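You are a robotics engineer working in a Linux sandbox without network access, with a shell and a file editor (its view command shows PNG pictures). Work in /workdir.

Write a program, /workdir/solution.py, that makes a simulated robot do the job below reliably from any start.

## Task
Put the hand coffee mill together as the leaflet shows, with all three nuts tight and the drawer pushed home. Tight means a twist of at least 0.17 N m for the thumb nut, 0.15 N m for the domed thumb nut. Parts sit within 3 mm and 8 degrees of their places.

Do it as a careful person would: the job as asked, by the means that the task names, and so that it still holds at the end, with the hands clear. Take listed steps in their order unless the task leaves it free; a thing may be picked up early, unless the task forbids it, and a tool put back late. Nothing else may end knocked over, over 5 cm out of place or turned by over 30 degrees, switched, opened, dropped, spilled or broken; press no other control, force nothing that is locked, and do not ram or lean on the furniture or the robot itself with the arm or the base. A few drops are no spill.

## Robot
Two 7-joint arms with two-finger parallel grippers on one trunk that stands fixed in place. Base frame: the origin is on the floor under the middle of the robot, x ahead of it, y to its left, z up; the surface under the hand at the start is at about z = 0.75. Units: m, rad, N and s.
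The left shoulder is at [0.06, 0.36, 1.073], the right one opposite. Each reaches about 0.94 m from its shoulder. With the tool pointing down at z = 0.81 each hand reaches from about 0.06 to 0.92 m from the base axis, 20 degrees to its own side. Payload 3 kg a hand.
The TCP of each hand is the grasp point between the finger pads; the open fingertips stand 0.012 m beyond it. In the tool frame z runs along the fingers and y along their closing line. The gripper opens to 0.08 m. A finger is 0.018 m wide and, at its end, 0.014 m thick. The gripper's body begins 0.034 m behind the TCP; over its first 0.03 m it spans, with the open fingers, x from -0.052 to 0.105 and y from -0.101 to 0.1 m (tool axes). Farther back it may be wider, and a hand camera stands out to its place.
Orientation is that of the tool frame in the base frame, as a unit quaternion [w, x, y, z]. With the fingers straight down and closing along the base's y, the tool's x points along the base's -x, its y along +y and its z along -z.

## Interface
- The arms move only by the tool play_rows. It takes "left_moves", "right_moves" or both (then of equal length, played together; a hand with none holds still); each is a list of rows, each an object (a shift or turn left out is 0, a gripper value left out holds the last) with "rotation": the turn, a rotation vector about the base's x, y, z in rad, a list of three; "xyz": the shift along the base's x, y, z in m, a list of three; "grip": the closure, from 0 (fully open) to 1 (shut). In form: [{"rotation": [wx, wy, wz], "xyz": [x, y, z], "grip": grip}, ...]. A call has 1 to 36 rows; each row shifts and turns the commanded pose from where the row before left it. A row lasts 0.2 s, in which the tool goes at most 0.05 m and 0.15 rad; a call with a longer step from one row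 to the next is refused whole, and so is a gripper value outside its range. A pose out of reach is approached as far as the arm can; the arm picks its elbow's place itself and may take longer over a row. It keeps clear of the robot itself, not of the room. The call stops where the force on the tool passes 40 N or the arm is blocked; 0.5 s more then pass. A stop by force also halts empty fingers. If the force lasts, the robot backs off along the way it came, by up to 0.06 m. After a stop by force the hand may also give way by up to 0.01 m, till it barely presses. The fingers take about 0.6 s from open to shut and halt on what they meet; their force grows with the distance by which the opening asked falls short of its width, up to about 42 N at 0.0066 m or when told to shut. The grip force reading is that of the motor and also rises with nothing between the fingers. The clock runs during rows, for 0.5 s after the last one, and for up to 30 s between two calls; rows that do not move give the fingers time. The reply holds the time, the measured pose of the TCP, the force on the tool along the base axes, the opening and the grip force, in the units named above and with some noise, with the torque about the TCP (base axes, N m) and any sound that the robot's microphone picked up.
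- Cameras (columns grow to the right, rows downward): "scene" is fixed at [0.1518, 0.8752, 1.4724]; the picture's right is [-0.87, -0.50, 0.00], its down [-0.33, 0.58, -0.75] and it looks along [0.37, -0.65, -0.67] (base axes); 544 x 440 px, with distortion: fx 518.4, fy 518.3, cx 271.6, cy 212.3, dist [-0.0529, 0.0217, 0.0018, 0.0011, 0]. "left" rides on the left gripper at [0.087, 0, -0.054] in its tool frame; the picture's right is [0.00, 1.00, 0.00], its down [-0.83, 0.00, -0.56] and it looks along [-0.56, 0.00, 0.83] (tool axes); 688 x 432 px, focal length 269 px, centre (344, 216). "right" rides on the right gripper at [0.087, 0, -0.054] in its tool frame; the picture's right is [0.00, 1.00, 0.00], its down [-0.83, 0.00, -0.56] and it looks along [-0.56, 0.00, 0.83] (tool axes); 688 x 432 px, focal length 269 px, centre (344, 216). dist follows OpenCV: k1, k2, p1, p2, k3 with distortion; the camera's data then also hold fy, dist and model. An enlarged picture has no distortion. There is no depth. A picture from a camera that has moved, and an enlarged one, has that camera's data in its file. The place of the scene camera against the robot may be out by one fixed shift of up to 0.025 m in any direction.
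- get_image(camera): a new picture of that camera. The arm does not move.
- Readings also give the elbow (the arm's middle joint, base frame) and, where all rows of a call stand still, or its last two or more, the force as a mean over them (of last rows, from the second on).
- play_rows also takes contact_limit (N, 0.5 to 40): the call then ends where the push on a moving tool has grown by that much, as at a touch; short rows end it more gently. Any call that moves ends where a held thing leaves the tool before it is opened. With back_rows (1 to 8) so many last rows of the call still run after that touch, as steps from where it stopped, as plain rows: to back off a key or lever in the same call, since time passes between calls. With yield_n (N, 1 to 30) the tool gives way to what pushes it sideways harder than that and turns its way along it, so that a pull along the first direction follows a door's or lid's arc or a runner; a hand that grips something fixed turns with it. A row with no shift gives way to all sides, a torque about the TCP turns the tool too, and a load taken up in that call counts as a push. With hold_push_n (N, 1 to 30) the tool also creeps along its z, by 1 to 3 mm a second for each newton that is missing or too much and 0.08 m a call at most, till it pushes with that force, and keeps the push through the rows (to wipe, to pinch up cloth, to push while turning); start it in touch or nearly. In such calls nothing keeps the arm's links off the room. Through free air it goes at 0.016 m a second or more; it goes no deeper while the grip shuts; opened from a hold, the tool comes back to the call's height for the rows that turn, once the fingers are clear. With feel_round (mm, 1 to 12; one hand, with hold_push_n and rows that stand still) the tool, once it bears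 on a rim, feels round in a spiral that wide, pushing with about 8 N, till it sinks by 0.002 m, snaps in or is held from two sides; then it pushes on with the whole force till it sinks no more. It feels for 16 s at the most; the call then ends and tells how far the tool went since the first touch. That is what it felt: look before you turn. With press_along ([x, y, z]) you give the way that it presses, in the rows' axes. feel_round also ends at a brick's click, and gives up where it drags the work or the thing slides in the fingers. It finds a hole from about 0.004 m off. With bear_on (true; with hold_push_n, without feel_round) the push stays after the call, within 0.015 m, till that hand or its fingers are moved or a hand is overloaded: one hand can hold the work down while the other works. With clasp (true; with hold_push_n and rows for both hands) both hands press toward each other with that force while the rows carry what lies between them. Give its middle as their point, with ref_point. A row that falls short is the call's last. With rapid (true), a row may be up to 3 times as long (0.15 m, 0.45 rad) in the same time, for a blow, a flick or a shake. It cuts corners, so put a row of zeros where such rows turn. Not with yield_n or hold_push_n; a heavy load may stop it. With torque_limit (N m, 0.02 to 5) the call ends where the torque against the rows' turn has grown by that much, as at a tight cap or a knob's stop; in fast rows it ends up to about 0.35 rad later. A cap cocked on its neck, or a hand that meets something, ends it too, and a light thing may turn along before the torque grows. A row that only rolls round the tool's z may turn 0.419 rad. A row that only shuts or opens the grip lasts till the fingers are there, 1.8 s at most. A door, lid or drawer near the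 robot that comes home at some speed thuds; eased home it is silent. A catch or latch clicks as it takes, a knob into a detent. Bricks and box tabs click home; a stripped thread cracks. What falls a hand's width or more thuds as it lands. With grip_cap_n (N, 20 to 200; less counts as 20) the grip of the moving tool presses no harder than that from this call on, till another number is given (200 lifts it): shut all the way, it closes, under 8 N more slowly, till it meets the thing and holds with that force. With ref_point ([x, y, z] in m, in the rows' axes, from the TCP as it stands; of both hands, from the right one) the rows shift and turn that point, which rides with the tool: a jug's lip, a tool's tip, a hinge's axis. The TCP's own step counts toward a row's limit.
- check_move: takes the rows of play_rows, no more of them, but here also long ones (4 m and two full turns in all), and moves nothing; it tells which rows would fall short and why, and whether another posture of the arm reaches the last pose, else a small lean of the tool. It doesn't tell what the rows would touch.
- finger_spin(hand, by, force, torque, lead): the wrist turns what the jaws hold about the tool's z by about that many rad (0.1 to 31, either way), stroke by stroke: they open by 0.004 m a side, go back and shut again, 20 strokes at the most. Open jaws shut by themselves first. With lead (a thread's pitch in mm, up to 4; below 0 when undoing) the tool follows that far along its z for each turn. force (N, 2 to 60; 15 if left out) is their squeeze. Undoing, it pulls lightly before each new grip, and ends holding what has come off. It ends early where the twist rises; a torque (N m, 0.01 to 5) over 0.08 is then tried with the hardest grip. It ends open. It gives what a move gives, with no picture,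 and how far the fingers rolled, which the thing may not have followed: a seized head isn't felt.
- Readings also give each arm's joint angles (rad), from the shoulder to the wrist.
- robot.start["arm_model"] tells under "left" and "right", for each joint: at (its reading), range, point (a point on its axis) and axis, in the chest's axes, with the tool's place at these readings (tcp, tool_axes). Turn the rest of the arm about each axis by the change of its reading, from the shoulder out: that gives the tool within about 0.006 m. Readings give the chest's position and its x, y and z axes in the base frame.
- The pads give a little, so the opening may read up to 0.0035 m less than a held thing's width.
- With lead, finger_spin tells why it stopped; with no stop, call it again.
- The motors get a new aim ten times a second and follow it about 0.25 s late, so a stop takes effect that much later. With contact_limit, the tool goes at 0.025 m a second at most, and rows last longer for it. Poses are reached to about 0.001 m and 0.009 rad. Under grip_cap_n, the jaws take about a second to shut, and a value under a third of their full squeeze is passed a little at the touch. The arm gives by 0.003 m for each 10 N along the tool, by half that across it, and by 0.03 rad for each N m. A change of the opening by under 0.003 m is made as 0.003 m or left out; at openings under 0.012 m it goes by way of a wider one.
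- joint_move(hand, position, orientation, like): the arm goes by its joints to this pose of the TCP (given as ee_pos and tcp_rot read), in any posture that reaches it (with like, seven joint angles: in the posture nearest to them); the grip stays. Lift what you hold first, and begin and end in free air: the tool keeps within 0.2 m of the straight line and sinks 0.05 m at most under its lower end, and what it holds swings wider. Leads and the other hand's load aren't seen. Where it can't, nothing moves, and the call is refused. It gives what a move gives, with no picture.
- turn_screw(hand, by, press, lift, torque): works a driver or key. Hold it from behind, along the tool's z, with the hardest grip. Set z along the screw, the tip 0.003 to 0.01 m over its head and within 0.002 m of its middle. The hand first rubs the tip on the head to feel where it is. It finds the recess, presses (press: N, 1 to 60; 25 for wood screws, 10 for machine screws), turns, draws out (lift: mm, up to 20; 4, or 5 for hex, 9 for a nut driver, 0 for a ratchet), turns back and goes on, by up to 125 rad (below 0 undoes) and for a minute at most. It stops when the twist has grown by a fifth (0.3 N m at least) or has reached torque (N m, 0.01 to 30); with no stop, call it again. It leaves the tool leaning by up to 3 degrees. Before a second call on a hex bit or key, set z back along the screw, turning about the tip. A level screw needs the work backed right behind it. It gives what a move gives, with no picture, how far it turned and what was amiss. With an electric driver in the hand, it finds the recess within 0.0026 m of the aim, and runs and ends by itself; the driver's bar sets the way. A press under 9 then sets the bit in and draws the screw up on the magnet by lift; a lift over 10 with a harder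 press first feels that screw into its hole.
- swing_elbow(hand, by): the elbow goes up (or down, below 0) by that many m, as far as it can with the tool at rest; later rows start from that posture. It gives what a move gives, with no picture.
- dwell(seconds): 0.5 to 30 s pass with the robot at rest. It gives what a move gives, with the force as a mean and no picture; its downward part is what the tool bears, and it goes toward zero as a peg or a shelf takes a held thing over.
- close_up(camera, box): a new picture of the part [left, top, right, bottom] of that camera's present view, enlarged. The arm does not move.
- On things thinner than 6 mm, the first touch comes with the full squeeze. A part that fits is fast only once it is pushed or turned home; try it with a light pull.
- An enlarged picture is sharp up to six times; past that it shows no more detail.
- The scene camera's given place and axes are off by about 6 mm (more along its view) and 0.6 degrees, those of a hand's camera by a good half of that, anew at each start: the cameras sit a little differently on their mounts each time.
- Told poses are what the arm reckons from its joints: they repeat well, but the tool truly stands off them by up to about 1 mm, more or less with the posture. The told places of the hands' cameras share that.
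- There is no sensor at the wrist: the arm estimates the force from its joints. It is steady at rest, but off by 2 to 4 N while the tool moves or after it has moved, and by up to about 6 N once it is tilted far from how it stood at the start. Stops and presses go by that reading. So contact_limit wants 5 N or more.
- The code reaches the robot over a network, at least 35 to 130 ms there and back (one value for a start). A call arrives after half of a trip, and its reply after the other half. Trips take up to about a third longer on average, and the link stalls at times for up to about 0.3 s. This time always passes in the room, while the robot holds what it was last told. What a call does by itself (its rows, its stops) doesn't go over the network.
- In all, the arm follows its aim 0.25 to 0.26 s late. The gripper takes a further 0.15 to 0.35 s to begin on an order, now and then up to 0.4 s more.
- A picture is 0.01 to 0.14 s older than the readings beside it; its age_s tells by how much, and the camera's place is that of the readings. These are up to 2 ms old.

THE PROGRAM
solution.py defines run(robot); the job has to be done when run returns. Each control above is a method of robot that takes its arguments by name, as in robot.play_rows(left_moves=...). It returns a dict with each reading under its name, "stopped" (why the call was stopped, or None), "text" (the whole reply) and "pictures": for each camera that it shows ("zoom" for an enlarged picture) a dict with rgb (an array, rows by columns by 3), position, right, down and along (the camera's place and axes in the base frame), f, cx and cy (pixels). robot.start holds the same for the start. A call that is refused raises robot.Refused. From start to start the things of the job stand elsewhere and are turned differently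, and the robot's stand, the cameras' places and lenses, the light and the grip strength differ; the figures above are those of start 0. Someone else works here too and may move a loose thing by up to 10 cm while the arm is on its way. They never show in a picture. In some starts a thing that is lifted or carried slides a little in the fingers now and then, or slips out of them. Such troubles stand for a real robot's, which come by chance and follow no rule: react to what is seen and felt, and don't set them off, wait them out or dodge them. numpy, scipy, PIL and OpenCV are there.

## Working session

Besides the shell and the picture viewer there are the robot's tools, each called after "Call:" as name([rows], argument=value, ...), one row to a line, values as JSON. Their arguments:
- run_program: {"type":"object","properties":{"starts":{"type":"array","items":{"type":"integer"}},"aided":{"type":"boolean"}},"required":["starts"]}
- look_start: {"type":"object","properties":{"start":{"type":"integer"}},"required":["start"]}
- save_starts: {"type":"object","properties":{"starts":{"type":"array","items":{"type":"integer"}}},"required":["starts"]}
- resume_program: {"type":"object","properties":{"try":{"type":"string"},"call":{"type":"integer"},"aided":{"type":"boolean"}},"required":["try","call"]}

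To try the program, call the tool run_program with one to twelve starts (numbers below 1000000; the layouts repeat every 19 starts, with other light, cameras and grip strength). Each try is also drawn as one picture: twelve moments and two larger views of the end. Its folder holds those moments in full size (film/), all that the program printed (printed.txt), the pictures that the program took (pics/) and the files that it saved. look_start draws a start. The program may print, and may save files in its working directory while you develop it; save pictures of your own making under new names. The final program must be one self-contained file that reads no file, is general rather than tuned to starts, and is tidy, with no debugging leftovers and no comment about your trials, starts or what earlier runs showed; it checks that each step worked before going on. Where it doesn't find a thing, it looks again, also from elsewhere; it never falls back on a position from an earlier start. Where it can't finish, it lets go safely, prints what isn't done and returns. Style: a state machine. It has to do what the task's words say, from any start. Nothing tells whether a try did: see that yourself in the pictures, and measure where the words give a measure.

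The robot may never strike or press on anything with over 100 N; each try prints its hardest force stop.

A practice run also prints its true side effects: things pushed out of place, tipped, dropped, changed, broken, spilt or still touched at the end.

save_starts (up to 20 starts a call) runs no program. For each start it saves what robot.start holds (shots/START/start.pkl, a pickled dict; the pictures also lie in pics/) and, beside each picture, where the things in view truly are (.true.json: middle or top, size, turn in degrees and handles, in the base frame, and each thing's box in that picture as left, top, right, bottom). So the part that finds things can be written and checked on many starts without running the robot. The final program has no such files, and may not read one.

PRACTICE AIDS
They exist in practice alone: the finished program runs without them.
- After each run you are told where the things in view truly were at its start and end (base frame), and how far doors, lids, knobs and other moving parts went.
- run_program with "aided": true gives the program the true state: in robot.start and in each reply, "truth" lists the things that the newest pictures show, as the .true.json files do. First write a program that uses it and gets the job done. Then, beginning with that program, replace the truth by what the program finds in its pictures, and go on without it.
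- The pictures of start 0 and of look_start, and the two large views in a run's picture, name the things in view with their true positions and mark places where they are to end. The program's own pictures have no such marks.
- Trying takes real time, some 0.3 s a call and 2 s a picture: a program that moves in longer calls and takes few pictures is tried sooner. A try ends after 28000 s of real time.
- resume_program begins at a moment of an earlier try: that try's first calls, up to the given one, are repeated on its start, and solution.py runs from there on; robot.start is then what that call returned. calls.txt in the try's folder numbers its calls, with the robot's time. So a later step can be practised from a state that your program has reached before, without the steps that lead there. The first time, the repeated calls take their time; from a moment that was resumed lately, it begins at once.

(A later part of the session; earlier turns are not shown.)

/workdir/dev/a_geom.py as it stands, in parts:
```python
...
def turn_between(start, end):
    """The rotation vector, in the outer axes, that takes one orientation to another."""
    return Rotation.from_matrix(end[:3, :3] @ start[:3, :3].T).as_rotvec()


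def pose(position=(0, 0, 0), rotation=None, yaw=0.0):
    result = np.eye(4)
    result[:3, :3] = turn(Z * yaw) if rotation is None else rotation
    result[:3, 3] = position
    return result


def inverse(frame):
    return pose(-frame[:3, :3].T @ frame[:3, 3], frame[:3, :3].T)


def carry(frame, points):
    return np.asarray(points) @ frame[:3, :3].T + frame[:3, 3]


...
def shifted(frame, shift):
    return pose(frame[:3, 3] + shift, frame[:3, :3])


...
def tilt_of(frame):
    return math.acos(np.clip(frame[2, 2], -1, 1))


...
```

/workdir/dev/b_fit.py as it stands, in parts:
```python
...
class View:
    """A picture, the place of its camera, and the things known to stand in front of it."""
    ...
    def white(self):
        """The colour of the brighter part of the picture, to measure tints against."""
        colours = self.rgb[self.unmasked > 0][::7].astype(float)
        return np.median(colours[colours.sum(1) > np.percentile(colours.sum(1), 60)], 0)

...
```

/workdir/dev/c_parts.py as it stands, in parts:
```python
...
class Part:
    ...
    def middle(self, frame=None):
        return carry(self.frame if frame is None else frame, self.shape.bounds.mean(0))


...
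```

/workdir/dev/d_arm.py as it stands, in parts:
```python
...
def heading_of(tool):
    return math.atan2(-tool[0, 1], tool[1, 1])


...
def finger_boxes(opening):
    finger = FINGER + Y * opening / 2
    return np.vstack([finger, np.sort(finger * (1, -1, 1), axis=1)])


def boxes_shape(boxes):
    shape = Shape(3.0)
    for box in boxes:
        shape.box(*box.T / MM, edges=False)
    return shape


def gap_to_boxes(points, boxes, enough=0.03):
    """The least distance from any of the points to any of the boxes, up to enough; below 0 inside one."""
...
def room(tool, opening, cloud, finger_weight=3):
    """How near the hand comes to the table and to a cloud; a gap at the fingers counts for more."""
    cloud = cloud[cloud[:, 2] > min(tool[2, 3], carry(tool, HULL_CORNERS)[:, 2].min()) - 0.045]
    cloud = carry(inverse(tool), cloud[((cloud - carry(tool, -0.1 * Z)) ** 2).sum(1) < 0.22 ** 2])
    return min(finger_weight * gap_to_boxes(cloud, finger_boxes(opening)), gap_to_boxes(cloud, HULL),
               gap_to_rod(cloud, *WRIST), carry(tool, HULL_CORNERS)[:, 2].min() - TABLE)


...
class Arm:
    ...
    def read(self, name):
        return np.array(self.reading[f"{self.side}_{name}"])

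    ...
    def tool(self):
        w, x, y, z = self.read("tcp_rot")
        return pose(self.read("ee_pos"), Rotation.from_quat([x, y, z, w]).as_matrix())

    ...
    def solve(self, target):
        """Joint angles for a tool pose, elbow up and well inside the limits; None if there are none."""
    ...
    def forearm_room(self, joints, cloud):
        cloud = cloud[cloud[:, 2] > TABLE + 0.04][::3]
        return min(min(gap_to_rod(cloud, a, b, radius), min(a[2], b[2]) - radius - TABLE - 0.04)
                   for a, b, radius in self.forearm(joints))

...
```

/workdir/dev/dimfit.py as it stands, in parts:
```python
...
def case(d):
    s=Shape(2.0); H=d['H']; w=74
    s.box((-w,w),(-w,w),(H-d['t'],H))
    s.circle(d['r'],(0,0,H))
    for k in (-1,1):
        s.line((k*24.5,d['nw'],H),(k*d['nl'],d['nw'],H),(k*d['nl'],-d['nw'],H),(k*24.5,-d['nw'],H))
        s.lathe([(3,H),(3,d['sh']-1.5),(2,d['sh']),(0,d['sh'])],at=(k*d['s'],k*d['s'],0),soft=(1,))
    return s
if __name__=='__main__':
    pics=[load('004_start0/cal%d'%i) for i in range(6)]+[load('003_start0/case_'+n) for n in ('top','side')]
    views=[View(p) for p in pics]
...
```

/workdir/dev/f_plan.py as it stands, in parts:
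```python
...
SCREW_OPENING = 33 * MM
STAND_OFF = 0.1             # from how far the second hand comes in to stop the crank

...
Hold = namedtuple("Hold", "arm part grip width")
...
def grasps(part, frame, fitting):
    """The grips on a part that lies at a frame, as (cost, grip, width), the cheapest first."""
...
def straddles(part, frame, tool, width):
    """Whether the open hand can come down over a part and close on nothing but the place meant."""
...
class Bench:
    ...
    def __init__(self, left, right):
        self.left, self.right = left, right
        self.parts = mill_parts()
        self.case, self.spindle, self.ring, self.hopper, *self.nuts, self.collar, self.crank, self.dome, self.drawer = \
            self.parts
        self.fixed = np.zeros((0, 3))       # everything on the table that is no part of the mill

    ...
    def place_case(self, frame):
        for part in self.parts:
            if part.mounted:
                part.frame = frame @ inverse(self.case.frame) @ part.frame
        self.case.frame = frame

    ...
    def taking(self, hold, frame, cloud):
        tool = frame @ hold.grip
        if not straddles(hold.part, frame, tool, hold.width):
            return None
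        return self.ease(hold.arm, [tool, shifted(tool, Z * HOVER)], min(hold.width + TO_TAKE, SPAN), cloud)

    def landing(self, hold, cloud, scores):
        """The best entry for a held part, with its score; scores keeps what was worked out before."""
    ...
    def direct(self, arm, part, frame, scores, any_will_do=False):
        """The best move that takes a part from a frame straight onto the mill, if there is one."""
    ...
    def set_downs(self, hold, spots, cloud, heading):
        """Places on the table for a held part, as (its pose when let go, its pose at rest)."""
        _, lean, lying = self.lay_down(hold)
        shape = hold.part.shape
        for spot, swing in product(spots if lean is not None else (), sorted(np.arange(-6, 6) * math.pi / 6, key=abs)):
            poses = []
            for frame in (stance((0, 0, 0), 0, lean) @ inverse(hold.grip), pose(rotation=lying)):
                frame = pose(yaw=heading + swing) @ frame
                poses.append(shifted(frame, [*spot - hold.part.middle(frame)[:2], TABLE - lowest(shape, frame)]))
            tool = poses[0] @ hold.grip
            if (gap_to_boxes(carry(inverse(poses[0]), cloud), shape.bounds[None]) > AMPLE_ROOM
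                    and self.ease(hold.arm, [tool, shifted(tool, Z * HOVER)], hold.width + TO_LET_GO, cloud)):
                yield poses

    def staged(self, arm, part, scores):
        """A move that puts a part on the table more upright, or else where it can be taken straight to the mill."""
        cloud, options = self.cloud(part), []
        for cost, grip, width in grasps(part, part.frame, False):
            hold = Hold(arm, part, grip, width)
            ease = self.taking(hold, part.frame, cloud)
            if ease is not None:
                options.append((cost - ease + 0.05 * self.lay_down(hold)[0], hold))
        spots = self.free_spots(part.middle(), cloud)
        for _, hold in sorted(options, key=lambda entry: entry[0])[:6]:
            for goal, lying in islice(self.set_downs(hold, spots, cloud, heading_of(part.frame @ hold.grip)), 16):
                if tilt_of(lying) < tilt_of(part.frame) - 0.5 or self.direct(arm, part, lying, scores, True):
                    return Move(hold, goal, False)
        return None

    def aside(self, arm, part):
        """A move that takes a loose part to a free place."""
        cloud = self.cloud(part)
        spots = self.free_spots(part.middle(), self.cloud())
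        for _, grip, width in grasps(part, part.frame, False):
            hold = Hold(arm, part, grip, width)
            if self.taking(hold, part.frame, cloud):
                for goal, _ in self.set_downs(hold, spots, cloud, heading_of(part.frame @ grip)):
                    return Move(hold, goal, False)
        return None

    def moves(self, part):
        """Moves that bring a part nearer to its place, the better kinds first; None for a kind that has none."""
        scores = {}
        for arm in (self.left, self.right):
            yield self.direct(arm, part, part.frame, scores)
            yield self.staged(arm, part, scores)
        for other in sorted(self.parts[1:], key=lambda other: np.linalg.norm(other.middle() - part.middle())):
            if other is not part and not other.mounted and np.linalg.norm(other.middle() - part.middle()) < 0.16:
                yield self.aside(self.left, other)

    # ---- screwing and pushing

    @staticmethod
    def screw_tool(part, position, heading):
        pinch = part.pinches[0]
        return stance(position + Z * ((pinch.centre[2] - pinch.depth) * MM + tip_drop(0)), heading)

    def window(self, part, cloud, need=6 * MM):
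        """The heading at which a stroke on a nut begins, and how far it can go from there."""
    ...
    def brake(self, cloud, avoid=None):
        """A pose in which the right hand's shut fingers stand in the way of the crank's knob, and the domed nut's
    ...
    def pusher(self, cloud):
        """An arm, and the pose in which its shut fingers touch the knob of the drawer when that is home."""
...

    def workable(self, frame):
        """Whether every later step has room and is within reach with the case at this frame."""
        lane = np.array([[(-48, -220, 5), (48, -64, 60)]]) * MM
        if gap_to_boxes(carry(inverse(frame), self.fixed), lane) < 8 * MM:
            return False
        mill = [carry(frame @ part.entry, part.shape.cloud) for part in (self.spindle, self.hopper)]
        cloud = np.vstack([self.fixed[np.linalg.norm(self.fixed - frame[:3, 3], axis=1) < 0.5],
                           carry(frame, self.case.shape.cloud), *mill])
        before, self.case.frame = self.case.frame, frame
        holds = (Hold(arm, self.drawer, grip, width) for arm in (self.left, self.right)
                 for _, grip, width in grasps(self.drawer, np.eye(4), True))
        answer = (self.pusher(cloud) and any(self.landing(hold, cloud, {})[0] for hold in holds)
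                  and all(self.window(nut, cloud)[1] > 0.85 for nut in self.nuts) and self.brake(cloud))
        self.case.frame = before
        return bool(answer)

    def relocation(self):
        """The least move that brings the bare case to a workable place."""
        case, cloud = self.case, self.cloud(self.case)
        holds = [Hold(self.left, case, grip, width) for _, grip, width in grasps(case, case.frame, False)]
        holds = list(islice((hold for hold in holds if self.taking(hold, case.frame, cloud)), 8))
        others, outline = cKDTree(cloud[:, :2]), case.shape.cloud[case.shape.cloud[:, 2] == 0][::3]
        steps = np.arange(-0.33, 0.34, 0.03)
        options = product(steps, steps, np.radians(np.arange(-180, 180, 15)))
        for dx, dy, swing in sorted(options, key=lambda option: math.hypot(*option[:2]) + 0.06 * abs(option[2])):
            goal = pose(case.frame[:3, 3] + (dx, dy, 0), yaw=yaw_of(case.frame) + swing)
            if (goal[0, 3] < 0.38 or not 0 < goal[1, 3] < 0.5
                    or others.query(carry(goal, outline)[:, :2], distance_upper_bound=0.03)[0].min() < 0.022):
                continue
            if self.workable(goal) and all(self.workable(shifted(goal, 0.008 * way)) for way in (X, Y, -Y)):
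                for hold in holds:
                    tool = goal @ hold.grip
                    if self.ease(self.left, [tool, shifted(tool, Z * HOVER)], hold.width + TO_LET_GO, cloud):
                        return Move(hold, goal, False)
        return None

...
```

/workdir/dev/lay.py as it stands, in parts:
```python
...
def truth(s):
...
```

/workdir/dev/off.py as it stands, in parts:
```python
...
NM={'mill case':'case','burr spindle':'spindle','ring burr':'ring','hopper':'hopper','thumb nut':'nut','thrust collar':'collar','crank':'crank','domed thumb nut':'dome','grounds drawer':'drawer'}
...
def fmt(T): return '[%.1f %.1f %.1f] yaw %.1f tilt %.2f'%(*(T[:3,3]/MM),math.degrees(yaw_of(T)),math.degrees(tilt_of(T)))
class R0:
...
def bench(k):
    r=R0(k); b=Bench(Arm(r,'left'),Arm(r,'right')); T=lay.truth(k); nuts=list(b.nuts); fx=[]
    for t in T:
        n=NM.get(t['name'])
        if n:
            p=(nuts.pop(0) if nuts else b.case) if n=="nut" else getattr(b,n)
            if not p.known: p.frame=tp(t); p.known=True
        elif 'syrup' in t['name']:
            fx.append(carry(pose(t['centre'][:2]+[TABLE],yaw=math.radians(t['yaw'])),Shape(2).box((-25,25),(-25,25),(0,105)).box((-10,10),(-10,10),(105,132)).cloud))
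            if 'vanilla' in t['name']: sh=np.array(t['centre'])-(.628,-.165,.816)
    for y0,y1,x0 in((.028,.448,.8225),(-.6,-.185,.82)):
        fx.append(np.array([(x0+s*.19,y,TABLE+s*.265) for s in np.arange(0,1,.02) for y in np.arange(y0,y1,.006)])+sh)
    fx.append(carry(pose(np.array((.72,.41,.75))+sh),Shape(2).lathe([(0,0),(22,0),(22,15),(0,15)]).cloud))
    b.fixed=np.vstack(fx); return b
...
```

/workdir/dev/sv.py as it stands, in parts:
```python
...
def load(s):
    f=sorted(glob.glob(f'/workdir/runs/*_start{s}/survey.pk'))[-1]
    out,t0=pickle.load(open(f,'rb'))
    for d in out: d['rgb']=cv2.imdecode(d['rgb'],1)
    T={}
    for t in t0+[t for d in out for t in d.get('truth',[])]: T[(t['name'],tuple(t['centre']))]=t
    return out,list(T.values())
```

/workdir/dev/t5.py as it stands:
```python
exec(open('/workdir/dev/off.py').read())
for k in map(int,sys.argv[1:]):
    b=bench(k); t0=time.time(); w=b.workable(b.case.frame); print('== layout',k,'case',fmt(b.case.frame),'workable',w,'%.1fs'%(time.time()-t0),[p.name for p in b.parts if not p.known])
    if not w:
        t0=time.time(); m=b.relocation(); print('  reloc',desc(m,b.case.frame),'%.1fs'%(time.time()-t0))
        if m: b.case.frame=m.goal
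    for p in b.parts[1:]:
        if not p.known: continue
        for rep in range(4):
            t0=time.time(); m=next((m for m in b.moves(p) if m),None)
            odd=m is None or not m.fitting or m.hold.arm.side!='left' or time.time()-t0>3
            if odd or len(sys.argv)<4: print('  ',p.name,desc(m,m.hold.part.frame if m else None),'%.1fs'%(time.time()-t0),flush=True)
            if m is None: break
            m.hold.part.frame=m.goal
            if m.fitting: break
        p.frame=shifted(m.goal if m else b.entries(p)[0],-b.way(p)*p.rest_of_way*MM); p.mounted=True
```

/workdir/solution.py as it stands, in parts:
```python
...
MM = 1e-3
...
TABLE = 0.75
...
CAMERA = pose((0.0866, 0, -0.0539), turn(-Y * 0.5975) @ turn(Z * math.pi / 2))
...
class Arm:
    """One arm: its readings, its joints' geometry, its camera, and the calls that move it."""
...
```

View /workdir/m1.png

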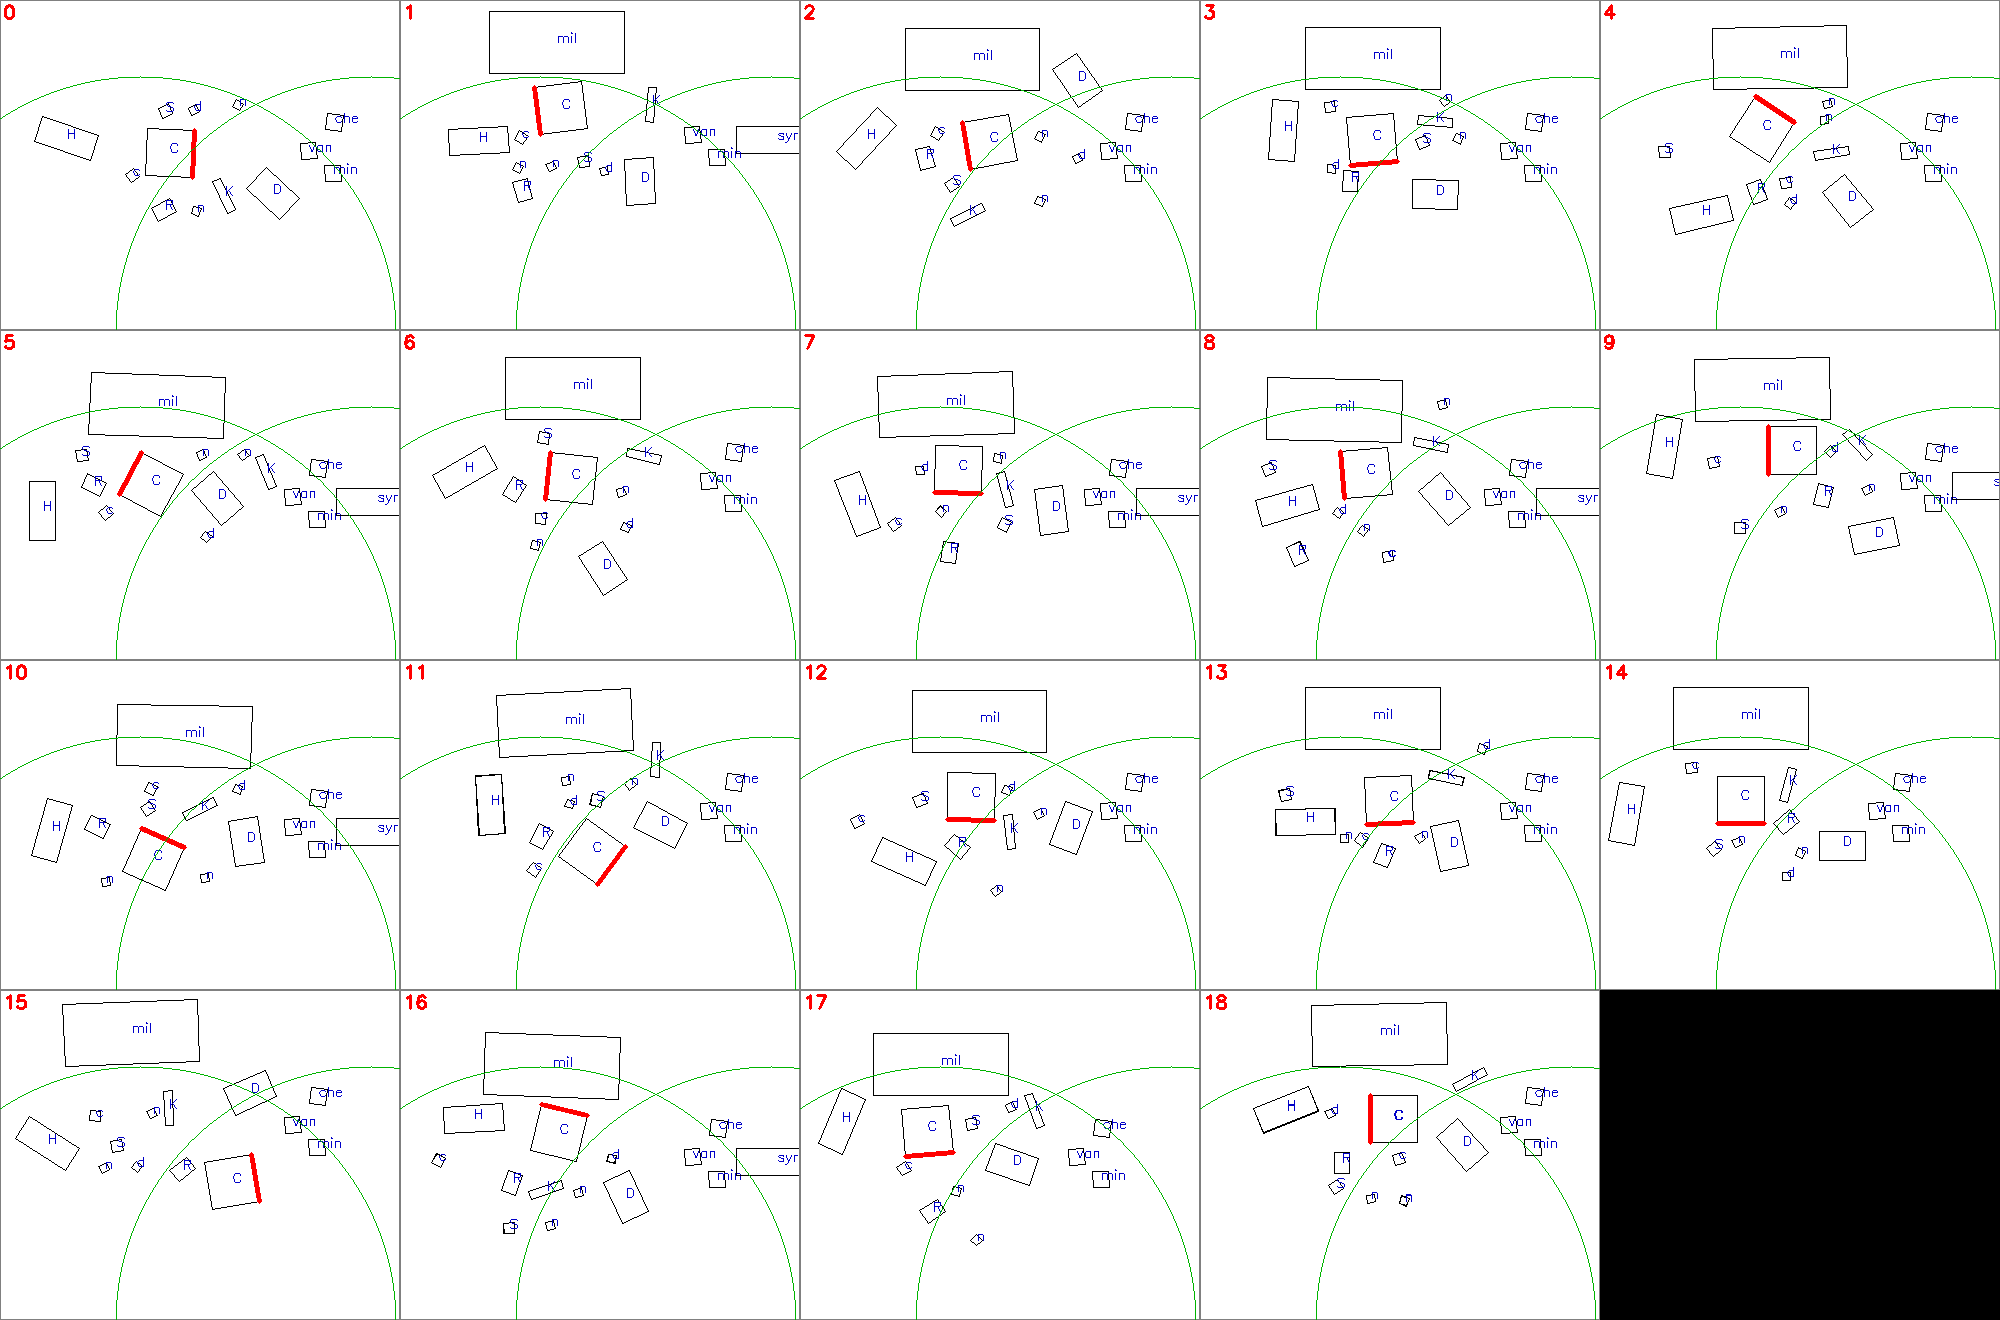

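```bash
cd /workdir && python3 - <<'E'
s=open('dev/f_plan.py').read()
s=s.replace("""        self.left, self.right = left, right
""","""        self.left, self.right = self.arms = left, right
""")
s=s.replace("""                if tilt_of(lying) < tilt_of(part.frame) - 0.5 or self.direct(arm, part, lying, scores, True):
""","""                if (tilt_of(lying) < tilt_of(part.frame) - 0.5
                        or any(self.direct(other, part, lying, scores, True) for other in self.arms)):
""")
old=s[s.index("    def moves(self, part):"):s.index("    # ---- screwing and pushing")]
new='''    def built(self, part):
        """A cloud over the fixed things and over the mill as it will stand when a part's turn comes."""
        frame, earlier = self.case.frame, self.parts[1:self.parts.index(part)]
        near = self.fixed[np.linalg.norm(self.fixed - frame[:3, 3], axis=1) < 0.7]
        return np.vstack([near, self.case.cloud, *(carry(frame @ one.entry, one.shape.cloud) for one in earlier)])

    def stranded(self, part):
        """Whether the growing mill will bar both hands from a part where it lies."""
        cloud = self.built(part)
        return not any(self.taking(Hold(arm, part, grip, width), part.frame, cloud) for arm in self.arms
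                       for _, grip, width in grasps(part, part.frame, False))

    def moves(self, part):
        """Moves that bring a part nearer to its place, the better kinds first; None for a kind that has none."""
        loose, scores = [other for other in self.parts[1:] if other is not part and not other.mounted], {}
        if part in (self.spindle, self.hopper):
            for other, arm in product(filter(self.stranded, loose), self.arms):
                yield self.aside(arm, other)
        for kind, arm in product((self.direct, self.staged), self.arms):
            yield kind(arm, part, part.frame, scores)
        for other in sorted(loose, key=lambda other: np.linalg.norm(other.middle() - part.middle())):
            if min(np.linalg.norm(other.middle() - one.middle()) for one in (part, self.case)) < 0.2:
                yield self.aside(self.left, other)

'''
s=s.replace(old,new)
s=s.replace("def staged(self, arm, part, scores):","def staged(self, arm, part, frame, scores):")
old=s[s.index("    def staged("):s.index("    def aside(")]
new=old.replace("part.frame","frame").replace("part.middle()","part.middle(frame)")
s=s.replace(old,new)
old=s[s.index("    def workable("):s.index("    def relocation(")]
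new='''    def can_land(self, part):
        """Whether some hold on the upright part would bring it onto the mill when its turn comes."""
        cloud, upright, scores = self.built(part), pose(Z * TABLE), {}
        return any(self.landing(Hold(arm, part, grip, width), cloud, scores)[0] for arm in self.arms
                   for _, grip, width in grasps(part, upright, True) if straddles(part, upright, upright @ grip, width))

    def workable(self, frame):
        """Whether every later step has room and is within reach with the case at this frame."""
        if gap_to_boxes(carry(inverse(frame), self.fixed), DRAWER_LANE) < 8 * MM:
            return False
        before, self.case.frame = self.case.frame, frame
        answer = (all(self.window(nut, self.built(nut))[1] > 0.85 for nut in self.nuts)
                  and self.pusher(self.built(self.drawer)) and self.brake(self.built(self.crank))
                  and all(self.can_land(part) for part in (self.drawer, self.ring, self.hopper)))
        self.case.frame = before
        return bool(answer)

'''
s=s.replace(old,new)
s=s.replace("STAND_OFF = 0.1 ","DRAWER_LANE = np.array([[(-48, -220, 5), (48, -64, 60)]]) * MM\nSTAND_OFF = 0.1 ")
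open('dev/f_plan.py','w').write(s)
s=open('dev/t5.py').read()
s=s.replace("range(4)","range(6)")
open('dev/t5.py','w').write(s)
E
export OMP_NUM_THREADS=1; (timeout 550 python3 dev/t5.py 0 1 2 3 4 5 6 7 8 9 > /tmp/a.txt &  timeout 550 python3 dev/t5.py 10 11 12 13 14 15 16 17 18 > /tmp/b.txt; wait); cat /tmp/a.txt /tmp/b.txt | sed 's/ 750.0//g; s/ tilt 0.00//g'
```

```text
== layout 0 case [622.0 269.0] yaw -2.0 workable True 0.8s []
   domed nut None 2.9s
   drawer r drawer h-2.3>1.5 lean -0.50 fit 0.2s
== layout 1 case [762.0 296.0] yaw -173.0 workable False 0.0s []
  reloc l case h-3.0>3.0 lean 0.00 to [702.0 206.0] yaw 172.0 18.6s
   crank l crank h-2.4>-2.4 lean 0.00 to [523.6 316.2] yaw 175.0 2.0s
== layout 2 case [657.0 207.0] yaw -170.0 workable True 0.5s []
   ring burr l ring b h-1.3>-1.3 lean 0.00 to [500.0 460.0] yaw 15.0 6.4s
   drawer r drawer h0.6>0.6 lean -0.30 to [463.4 -45.6] yaw -55.0 0.7s
== layout 3 case [664.0 262.0] yaw -85.0 workable False 0.1s []
  reloc l case h-1.5>-1.0 lean 0.00 to [664.0 262.0] yaw -55.0 2.7s
   ring burr l ring b h-1.1>-2.1 lean -0.30 to [400.0 340.0] yaw -61.0 1.8s
   drawer r drawer h1.6>0.6 lean -0.50 fit 0.2s
== layout 4 case [695.0 293.0] yaw 57.0 workable False 0.0s []
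  reloc l case h1.0>-0.3 lean 0.00 to [695.0 293.0] yaw -18.0 3.6s
   ring burr l ring b h0.6>0.6 lean 0.00 to [620.0 560.0] yaw -161.0 4.8s
   drawer r drawer h-2.5>1.3 lean -0.50 fit 0.2s
== layout 5 case [617.0 328.0] yaw 152.0 workable False 0.0s []
  reloc l case h-0.5>0.0 lean 0.00 to [587.0 328.0] yaw -178.0 2.3s
== layout 6 case [637.0 263.0] yaw 174.0 workable False 0.0s []
  reloc l case h3.0>-3.0 lean 0.00 to [637.0 263.0] yaw -171.0 2.5s
   drawer l drawer h-2.6>-1.0 lean 0.00 to [404.3 122.5] yaw 33.0 1.8s
== layout 7 case [664.0 305.0] yaw -91.0 workable False 0.1s []
  reloc l case h-1.6>-0.5 lean 0.00 to [634.0 305.0] yaw -31.0 3.4s
   first thumb nut l crank h-1.3>-1.3 lean 0.55 to [337.5 169.4] yaw 14.0 2.8s
   drawer r drawer h0.1>1.0 lean -0.50 fit 0.2s
== layout 8 case [653.0 280.0] yaw -175.0 workable False 0.0s []
  reloc l case h-3.1>-2.5 lean 0.00 to [653.0 280.0] yaw -145.0 2.7s
   second thumb nut l crank h2.9>-2.8 lean 0.00 to [485.7 581.4] yaw -71.0 2.0s
   second thumb nut l domed  h-1.2>-1.2 lean 0.00 to [660.0 640.0] yaw -127.0 2.0s
   second thumb nut None 1.9s
   drawer l drawer h-2.4>-2.9 lean 0.00 to [456.1 51.5] yaw -79.0 2.3s
== layout 9 case [723.0 198.0] yaw 180.0 workable False 0.0s []
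  reloc l case h3.1>-2.6 lean 0.00 to [693.0 198.0] yaw -150.0 5.0s
   ring burr l ring b h0.5>0.5 lean 0.00 to [380.0 160.0] yaw -14.0 2.5s
   ring burr r ring b h2.1>2.9 lean 0.80 fit 0.5s
== layout 10 case [477.0 320.0] yaw 66.0 workable False 0.1s []
  reloc l case h1.2>0.6 lean 0.00 to [477.0 320.0] yaw 36.0 3.5s
   drawer r drawer h0.2>2.2 lean -0.50 fit 0.2s
== layout 11 case [501.0 200.0] yaw -36.0 workable True 0.7s []
   drawer r drawer h1.1>0.9 lean -0.50 fit 0.2s
== layout 12 case [674.0 265.0] yaw -91.0 workable False 0.1s []
  reloc l case h-1.6>-0.0 lean 0.00 to [674.0 265.0] yaw -1.0 4.0s
   ring burr l ring b h-0.4>0.6 lean 0.00 to [480.0 280.0] yaw 110.0 2.3s
   drawer l drawer h2.8>2.8 lean 0.00 to [538.0 35.3] yaw -110.0 1.7s
   drawer r drawer h-0.3>1.6 lean -0.50 fit 0.2s
== layout 13 case [662.0 209.0] yaw -88.0 workable False 0.1s []
  reloc l case h-1.5>-1.3 lean 0.00 to [662.0 209.0] yaw -73.0 2.3s
   ring burr r ring b h-0.4>-0.4 lean 0.00 to [380.0 200.0] yaw 159.0 7.0s
   domed nut r domed  h-0.1>0.8 lean -0.30 fit 1.6s
== layout 14 case [663.0 360.0] yaw -90.0 workable False 0.1s []
  reloc l case h-1.6>-1.0 lean 0.00 to [663.0 360.0] yaw -60.0 2.7s
   crank l crank h-1.6>-1.0 lean 0.55 to [442.3 411.3] yaw -165.0 1.1s
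== layout 15 case [500.0 75.0] yaw 10.0 workable False 0.4s []
  reloc l case h0.2>-0.3 lean 0.00 to [500.0 75.0] yaw -20.0 4.5s
   drawer l drawer h-1.2>-0.1 lean 0.00 to [655.5 244.7] yaw -96.0 0.7s
   drawer r drawer h-0.1>1.2 lean -0.30 fit 0.2s
== layout 16 case [653.0 303.0] yaw 76.0 workable False 0.0s []
  reloc l case h1.3>-0.2 lean 0.00 to [653.0 303.0] yaw -14.0 4.7s
   drawer r drawer h-2.7>1.3 lean -0.50 fit 0.2s
== layout 17 case [660.0 402.0] yaw -85.0 workable False 0.1s []
  reloc l case h-1.5>-1.0 lean 0.00 to [630.0 372.0] yaw -55.0 2.5s
   drawer r drawer h1.2>0.6 lean -0.50 fit 0.2s
== layout 18 case [696.0 193.0] yaw 180.0 workable False 0.0s []
  reloc l case h3.1>3.1 lean 0.00 to [696.0 163.0] yaw 180.0 3.7s
   crank r crank h-2.9>-2.9 lean 0.30 to [438.8 158.3] yaw -61.0 1.7s
   drawer l drawer h-2.4>-2.9 lean 0.00 to [476.3 -49.3] yaw -78.0 1.2s
```

```bash
cd /workdir && cat > /tmp/p.py <<'E'
exec(open('/workdir/dev/off.py').read())
for k,n in((0,'dome'),(8,None)):
  b=bench(k); p=b.dome if n else b.nuts[1]; cl=b.built(p); print(fmt(p.frame)); out=[]
  for c,g,w in grasps(p,p.frame,False):
    t=p.frame@g; r=room(t,w+TO_TAKE,cl)
    if r>0:
      for arm in b.arms:
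        q=arm.solve(t); q2=arm.solve(shifted(t,Z*HOVER))
        if q is not None: out.append('%s h%.1f l%.2f room %d fore %d %s %s'%(arm.side,heading_of(t),math.atan2(t[2,0],-t[2,2]),r/MM,arm.forearm_room(q,cl)/MM,q2 is not None,q.round(1)))
  print('\n'.join(out[:25]))
E
python3 /tmp/p.py
```

```text
[756.0 195.0 750.0] yaw 28.0 tilt 0.00
left h0.5 l0.30 room 0 fore 4 True [0.2 1.1 0.  1.1 0.2 1.2 0.6]
[868.0 42.0 750.0] yaw 15.0 tilt 0.00
```

```bash
cd /workdir && cat > /tmp/p.py <<'E'
exec(open('/workdir/dev/off.py').read())
for k,n in((8,None),):
  print([(t['name'],t['centre'],t['size']) for t in lay.truth(k) if t['name'] not in NM])
  b=bench(k); p=b.dome if n else b.nuts[1]; cl=b.built(p); print(fmt(p.frame)); out=[]
  for c,g,w in grasps(p,p.frame,False):
    t=p.frame@g; r=room(t,w+TO_TAKE,cl)
    for arm in b.arms:
        q=arm.solve(t); q2=arm.solve(shifted(t,Z*HOVER))
        if q is not None: out.append('%s h%.1f l%.2f room %d fore %d %s %s'%(arm.side,heading_of(t),math.atan2(t[2,0],-t[2,2]),r/MM,arm.forearm_room(q,cl)/MM,q2 is not None,q.round(1)))
  print('\n'.join(out[:25]))
E
python3 /tmp/p.py; python3 - <<'E'
import sys; sys.path.insert(0,'/workdir/dev'); import sv,cv2,numpy as np
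P,T=sv.load(27)
cv2.imwrite('/workdir/m1.png',np.hstack([P[i]['rgb'][:,:,::-1] for i in (4,9,14)]))
E
```

```text
[('vanilla syrup', [0.578, -0.115, 0.816], [0.05, 0.05, 0.132]), ('mint syrup', [0.508, -0.19, 0.816], [0.05, 0.05, 0.132]), ('cherry syrup', [0.668, -0.195, 0.816], [0.05, 0.05, 0.132]), ('syrup stand', [0.563, -0.38, 0.767], [0.256, 0.084, 0.034]), ('mill leaflet', [0.85, 0.38, 0.883], [0.42, 0.193, 0.265])]
[868.0 42.0 750.0] yaw 15.0 tilt 0.00
left h-0.5 l-0.50 room -31 fore 69 True [ 0.4  1.4  0.   0.8  0.1  0.5 -0.2]
left h-0.3 l-0.50 room -30 fore 61 True [ 0.4  1.4 -0.   0.8 -0.1  0.5  0.2]
left h2.6 l0.55 room -30 fore 61 True [ 0.3  1.4  0.   0.8  0.1  0.4 -3.4]
left h2.9 l0.55 room -28 fore 51 True [ 0.4  1.4 -0.   0.8 -0.1  0.4 -2.9]
left h-3.1 l0.55 room -16 fore 43 True [ 0.4  1.4 -0.1  0.8 -0.3  0.5 -2.5]
left h2.1 l0.80 room -30 fore 55 True [0.3 1.4 0.2 0.8 0.8 0.5 1.7]
left h2.9 l0.80 room -25 fore -4 True [ 0.5  1.4 -0.2  1.  -0.1  0.  -2.8]
left h-3.1 l0.80 room -9 fore -8 True [ 0.5  1.4 -0.3  0.9 -0.5  0.2 -2.1]
left h-2.9 l0.80 room -12 fore 6 True [ 0.5  1.4 -0.2  0.8 -0.8  0.5 -1.7]
```

View /workdir/m1.png

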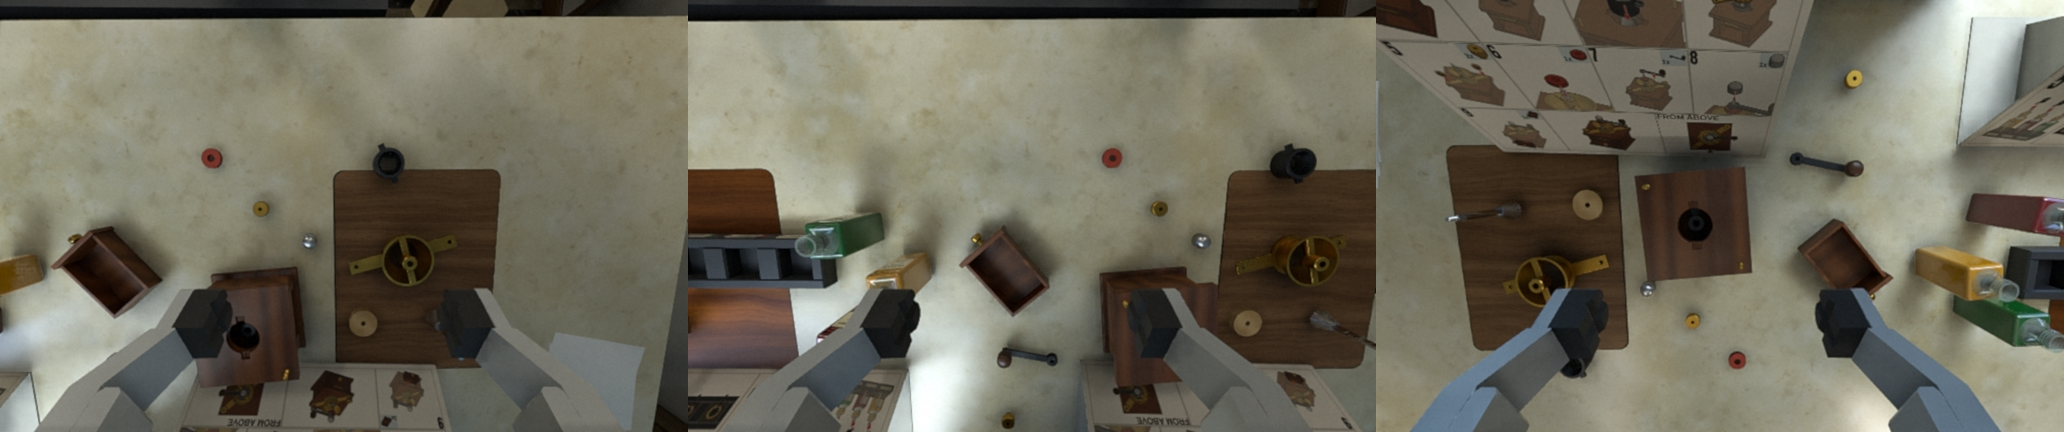

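```bash
cd /workdir && python3 - <<'E'
import sys; sys.path.insert(0,'dev'); import lay
for k in range(19): print(k,[(t['centre'][:2],t['yaw']) for t in lay.truth(k) if 'leaflet' in t['name']],end='; ')
s=open('dev/off.py').read()
s=s.replace("    for y0,y1,x0 in((.028,.448,.8225),(-.6,-.185,.82)):\n        fx.append(np.array([(x0+s*.19,","    L=([np.array(t['centre']) for t in T if 'leaflet' in t['name']]+[np.array((.91,.33,0))])[0]-sh\n    for y0,y1,x0 in((L[1]-.21,L[1]+.21,L[0]-.0965),(-.6,-.185,.82)):\n        fx.append(np.array([(x0+s*.12,")
open('dev/off.py','w').write(s)
E
python3 dev/t4.py 32 33 34 35 36 38 2>&1 | tail -3
```

```text
0 []; 1 [([0.967, 0.31], -90.0)]; 2 [([0.915, 0.261], -90.0)]; 3 [([0.917, 0.26], -90.0)]; 4 [([0.919, 0.238], -89.0)]; 5 [([0.864, 0.309], -92.0)]; 6 [([0.917, 0.26], -90.0)]; 7 [([0.867, 0.344], -88.0)]; 8 [([0.85, 0.38], -91.0)]; 9 [([0.914, 0.292], -89.0)]; 10 [([0.862, 0.224], -91.0)]; 11 [([0.903, 0.285], -87.0)]; 12 [([0.908, 0.239], -90.0)]; 13 [([0.917, 0.26], -90.0)]; 14 [([0.917, 0.36], -90.0)]; 15 [([0.966, 0.39], -88.0)]; 16 [([0.862, 0.325], -92.0)]; 17 [([0.867, 0.36], -90.0)]; 18 [([0.96, 0.239], -89.0)];                            ~~^^^
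  File "<string>", line 7, in mk
NameError: name 'hand_shape' is not defined. Did you mean: 'case_shape'?
```

```bash
cd /workdir && cat > /tmp/p.py <<'E'
exec(open('/workdir/dev/off.py').read())
for k in range(0,19,2):
    r=R0(k); 
    for s in('left','right'):
        a=Arm(r,s); p=r.start['pictures'][s]; v=View(p); d=inverse(a.tool@CAMERA)@v.told; v.screens=[(boxes_shape([*finger_boxes(.08), BODY[0]]), a.tool)]
        print(k,s,(d[:3,3]/MM).round(2),turn_between(np.eye(4),d).round(4),p['f'],v.white.round(),a.tool[:3,3].round(2),end=' | ')
    print()
print(r.start['left_tcp_rot'],r.start['left_ee_pos'])
E
python3 /tmp/p.py; grep -h -A3 "finger_spin\|fingers rolled" runs/00[6-9]*/printed.txt runs/01[0-2]*/printed.txt | grep -i "stopp\|rolled\|strokes" | cut -c1-260 | tail -20; tail -22 runs/010_start0/calls.txt | cut -c1-200
```

```text
0 left [-0.07  0.34  0.56] [-0.0019  0.0005 -0.0005] 269.1 [135. 132. 121.] [0.47 0.39 1.12] | 0 right [ 0.1  -0.08 -0.42] [-0.0009  0.     -0.0006] 269.1 [123. 119. 109.] [ 0.57 -0.02  1.13] | 
2 left [ 0.3  -0.36  0.36] [ 0.0001 -0.0002  0.0002] 269.1 [149. 151. 144.] [0.39 0.34 1.06] | 2 right [ 0.2  -0.58 -0.39] [-0.0003 -0.0005  0.0011] 269.1 [164. 167. 158.] [ 0.48 -0.03  1.07] | 
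4 left [ 0.3  -0.42  0.08] [0.0009 0.0003 0.0015] 269.1 [125. 126. 116.] [0.4  0.4  1.13] | 4 right [-0.39 -0.06  0.08] [ 0.     -0.0008  0.0005] 269.1 [124. 120. 108.] [ 0.53 -0.03  1.11] | 
6 left [0.4  0.24 0.53] [ 0.0003  0.0004 -0.0004] 269.1 [155. 153. 135.] [0.35 0.43 1.05] | 6 right [ 0.2   0.11 -0.17] [ 0.001  -0.0003 -0.0006] 269.1 [128. 130. 120.] [0.41 0.06 1.07] | 
8 left [ 0.5  -0.14  0.03] [ 0.0007  0.0007 -0.0002] 269.1 [141. 134. 113.] [0.39 0.38 1.1 ] | 8 right [-0.37  0.06 -0.8 ] [ 0.0013  0.0012 -0.0017] 269.1 [111. 105.  90.] [ 0.55 -0.01  1.05] | 
10 left [-0.2  -0.66 -0.09] [-0.0006 -0.0015 -0.0006] 269.1 [139. 147. 140.] [0.37 0.49 1.13] | 10 right [-0.1   0.09 -0.3 ] [-0.0007 -0.0009 -0.0007] 269.1 [144. 143. 131.] [0.48 0.03 1.08] | 
12 left [ 0.43 -0.17  0.25] [-0.0001  0.0014  0.0007] 269.1 [158. 146. 125.] [0.48 0.49 1.13] | 12 right [-0.13 -0.07 -0.08] [-0.0007  0.0001  0.0023] 269.1 [128. 124. 106.] [0.48 0.03 1.04] | 
14 left [0.03 0.07 0.44] [ 0.0021  0.0001 -0.0009] 269.1 [111. 110.  95.] [0.43 0.44 1.03] | 14 right [ 0.09  0.17 -0.25] [0.0013 0.0012 0.0005] 269.1 [134. 135. 119.] [ 0.56 -0.    1.1 ] | 
16 left [0.   0.41 0.64] [-0.0003  0.0002  0.0015] 269.1 [120. 127. 120.] [0.37 0.44 1.1 ] | 16 right [ 0.2   0.2  -0.47] [0.0002 0.0003 0.0023] 269.1 [132. 135. 124.] [0.48 0.05 1.04] | 
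18 left [ 0.43 -0.52  0.22] [ 0.0008  0.002  -0.0002] 269.1 [125. 134. 124.] [0.51 0.44 1.05] | 18 right [-0.23  0.14 -0.03] [0.0017 0.0015 0.001 ] 269.1 [111. 119. 110.] [ 0.58 -0.09  1.12] | 
[-0.001, 0.001, 1.0, 0.0] [0.507, 0.4413, 1.0513]
fingers rolled: 3.002
strokes: 3
   spin t 199.7 p [0.5645, 0.2124, 0.867] F [0.1, -0.5, 1.8] M [-0.14, 0.08, 0.07] open 0.0378 0.2 q [-0.64, 0.44, 0.89, 2.28, -0.56, 0.65, -2.94] | None {'fingers rolled': 3.002, 'strokes': 3}
fingers rolled: 3.002
strokes: 3
   spin t 225.0 p [0.5648, 0.2122, 0.8666] F [-0.4, 1.7, 0.9] M [-0.24, 0.04, -0.01] open 0.0378 0.1 q [-0.61, 0.43, 0.86, 2.28, -0.53, 0.64, -2.83] | None {'fingers rolled': 3.002, 'strokes': 3}
   spin t 127.8 p [0.564, 0.2119, 0.866] F [-0.1, -0.8, 1.1] M [-0.05, 0.03, -0.12] open 0.0378 0.2 q [-0.39, 0.35, 0.65, 2.3, -0.35, 0.6, -1.38] | None {'fingers rolled': 0.297, 'strokes': 1}
   spin t 277.8 p [0.563, 0.2094, 0.8628] F [-0.6, 0.8, 0.7] M [-0.06, -0.04, 0.17] open 0.0378 0.1 q [0.04, 0.29, 0.25, 2.31, -0.13, 0.56, 1.67] | the twist at the wrist rose to the torque asked for {'fingers rolled': 0.192, 'strokes': 2}
fingers rolled: 0.192
strokes: 2
stopped: the twist at the wrist rose to the torque asked for
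   spin t 349.8 p [0.5634, 0.2103, 0.8619] F [-0.7, 0.5, 0.8] M [-0.07, -0.04, 0.06] open 0.0374 0.2 q [0.03, 0.29, 0.25, 2.31, -0.14, 0.55, 1.42] | the twist at the wrist rose to the torque asked for {'fingers rolled': 0.035, 'strokes': 2}
   spin t 359.1 p [0.5633, 0.2103, 0.8617] F [-0.3, 0.0, 1.4] M [0.09, 0.09, 0.08] open 0.0374 0.1 q [0.1, 0.29, 0.18, 2.31, -0.1, 0.55, 0.86] | None {'fingers rolled': 0.995, 'strokes': 1}
   spin t 367.9 p [0.5631, 0.2104, 0.862] F [-0.4, -0.3, 2.3] M [0.31, 0.05, 0.04] open 0.0374 0.1 q [0.16, 0.28, 0.12, 2.31, -0.06, 0.55, 0.83] | None {'fingers rolled': 0.995, 'strokes': 1}
   spin t 342.2 p [0.6263, 0.2656, 0.9329] F [1.3, -0.4, 0.9] M [0.27, 0.27, 0.1] open 0.0 23.1 q [-0.11, 0.27, 0.28, 2.11, -0.09, 0.79, -0.59] | the jaws are shut, and hold nothing {'stops so far': '3, the hardest at 55 N', 'fingers rolled': 0.0, 'strokes': 0
   spin t 345.7 p [0.6266, 0.2657, 0.9329] F [-0.9, -0.4, 2.4] M [0.06, -0.01, 0.16] open 0.0 23.0 q [0.01, 0.26, 0.16, 2.11, -0.04, 0.77, 0.37] | the jaws are shut, and hold nothing {'stops so far': '3, the hardest at 55 N', 'fingers rolled': 0.0, 'strokes': 
   spin t 349.3 p [0.627, 0.2654, 0.9329] F [-0.8, 1.3, 2.6] M [-0.04, 0.0, 0.24] open 0.0 22.6 q [0.13, 0.25, 0.03, 2.12, 0.0, 0.76, 1.34] | the jaws are shut, and hold nothing {'stops so far': '3, the hardest at 55 N', 'fingers rolled': 0.0, 'strokes': 0}
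   spin t 365.0 p [0.624, 0.2658, 0.9304] F [0.7, -0.1, 2.1] M [0.08, 0.06, 0.05] open 0.0385 0.1 q [0.02, 0.26, 0.14, 2.12, -0.05, 0.77, -0.58] | None {'fingers rolled': 0.995, 'strokes': 1}
   spin t 374.7 p [0.624, 0.266, 0.9302] F [-1.0, -1.6, 1.3] M [0.22, -0.12, 0.01] open 0.0385 0.0 q [0.02, 0.26, 0.14, 2.12, -0.05, 0.77, -0.57] | None {'fingers rolled': 0.995, 'strokes': 1}
   spin t 383.4 p [0.624, 0.2663, 0.9292] F [-0.2, -0.9, 1.9] M [0.13, 0.04, 0.06] open 0.0383 0.0 q [0.02, 0.26, 0.14, 2.13, -0.05, 0.75, -0.57] | None {'fingers rolled': 0.995, 'strokes': 1}
226 328.2 s close_up
227 329.3 s play_rows
228 330.4 s play_rows
229 331.6 s play_rows
230 331.8 s close_up
231 332.9 s play_rows
232 333.0 s close_up
233 336.7 s play_rows
234 336.9 s close_up
235 337.1 s close_up
236 337.9 s play_rows
237 339.9 s play_rows
238 340.0 s close_up
239 342.2 s finger_spin
240 342.3 s get_image
241 343.6 s play_rows
242 345.7 s finger_spin
243 345.9 s get_image
244 347.1 s play_rows
245 349.3 s finger_spin
246 349.4 s get_image
247 351.2 s play_rows
```

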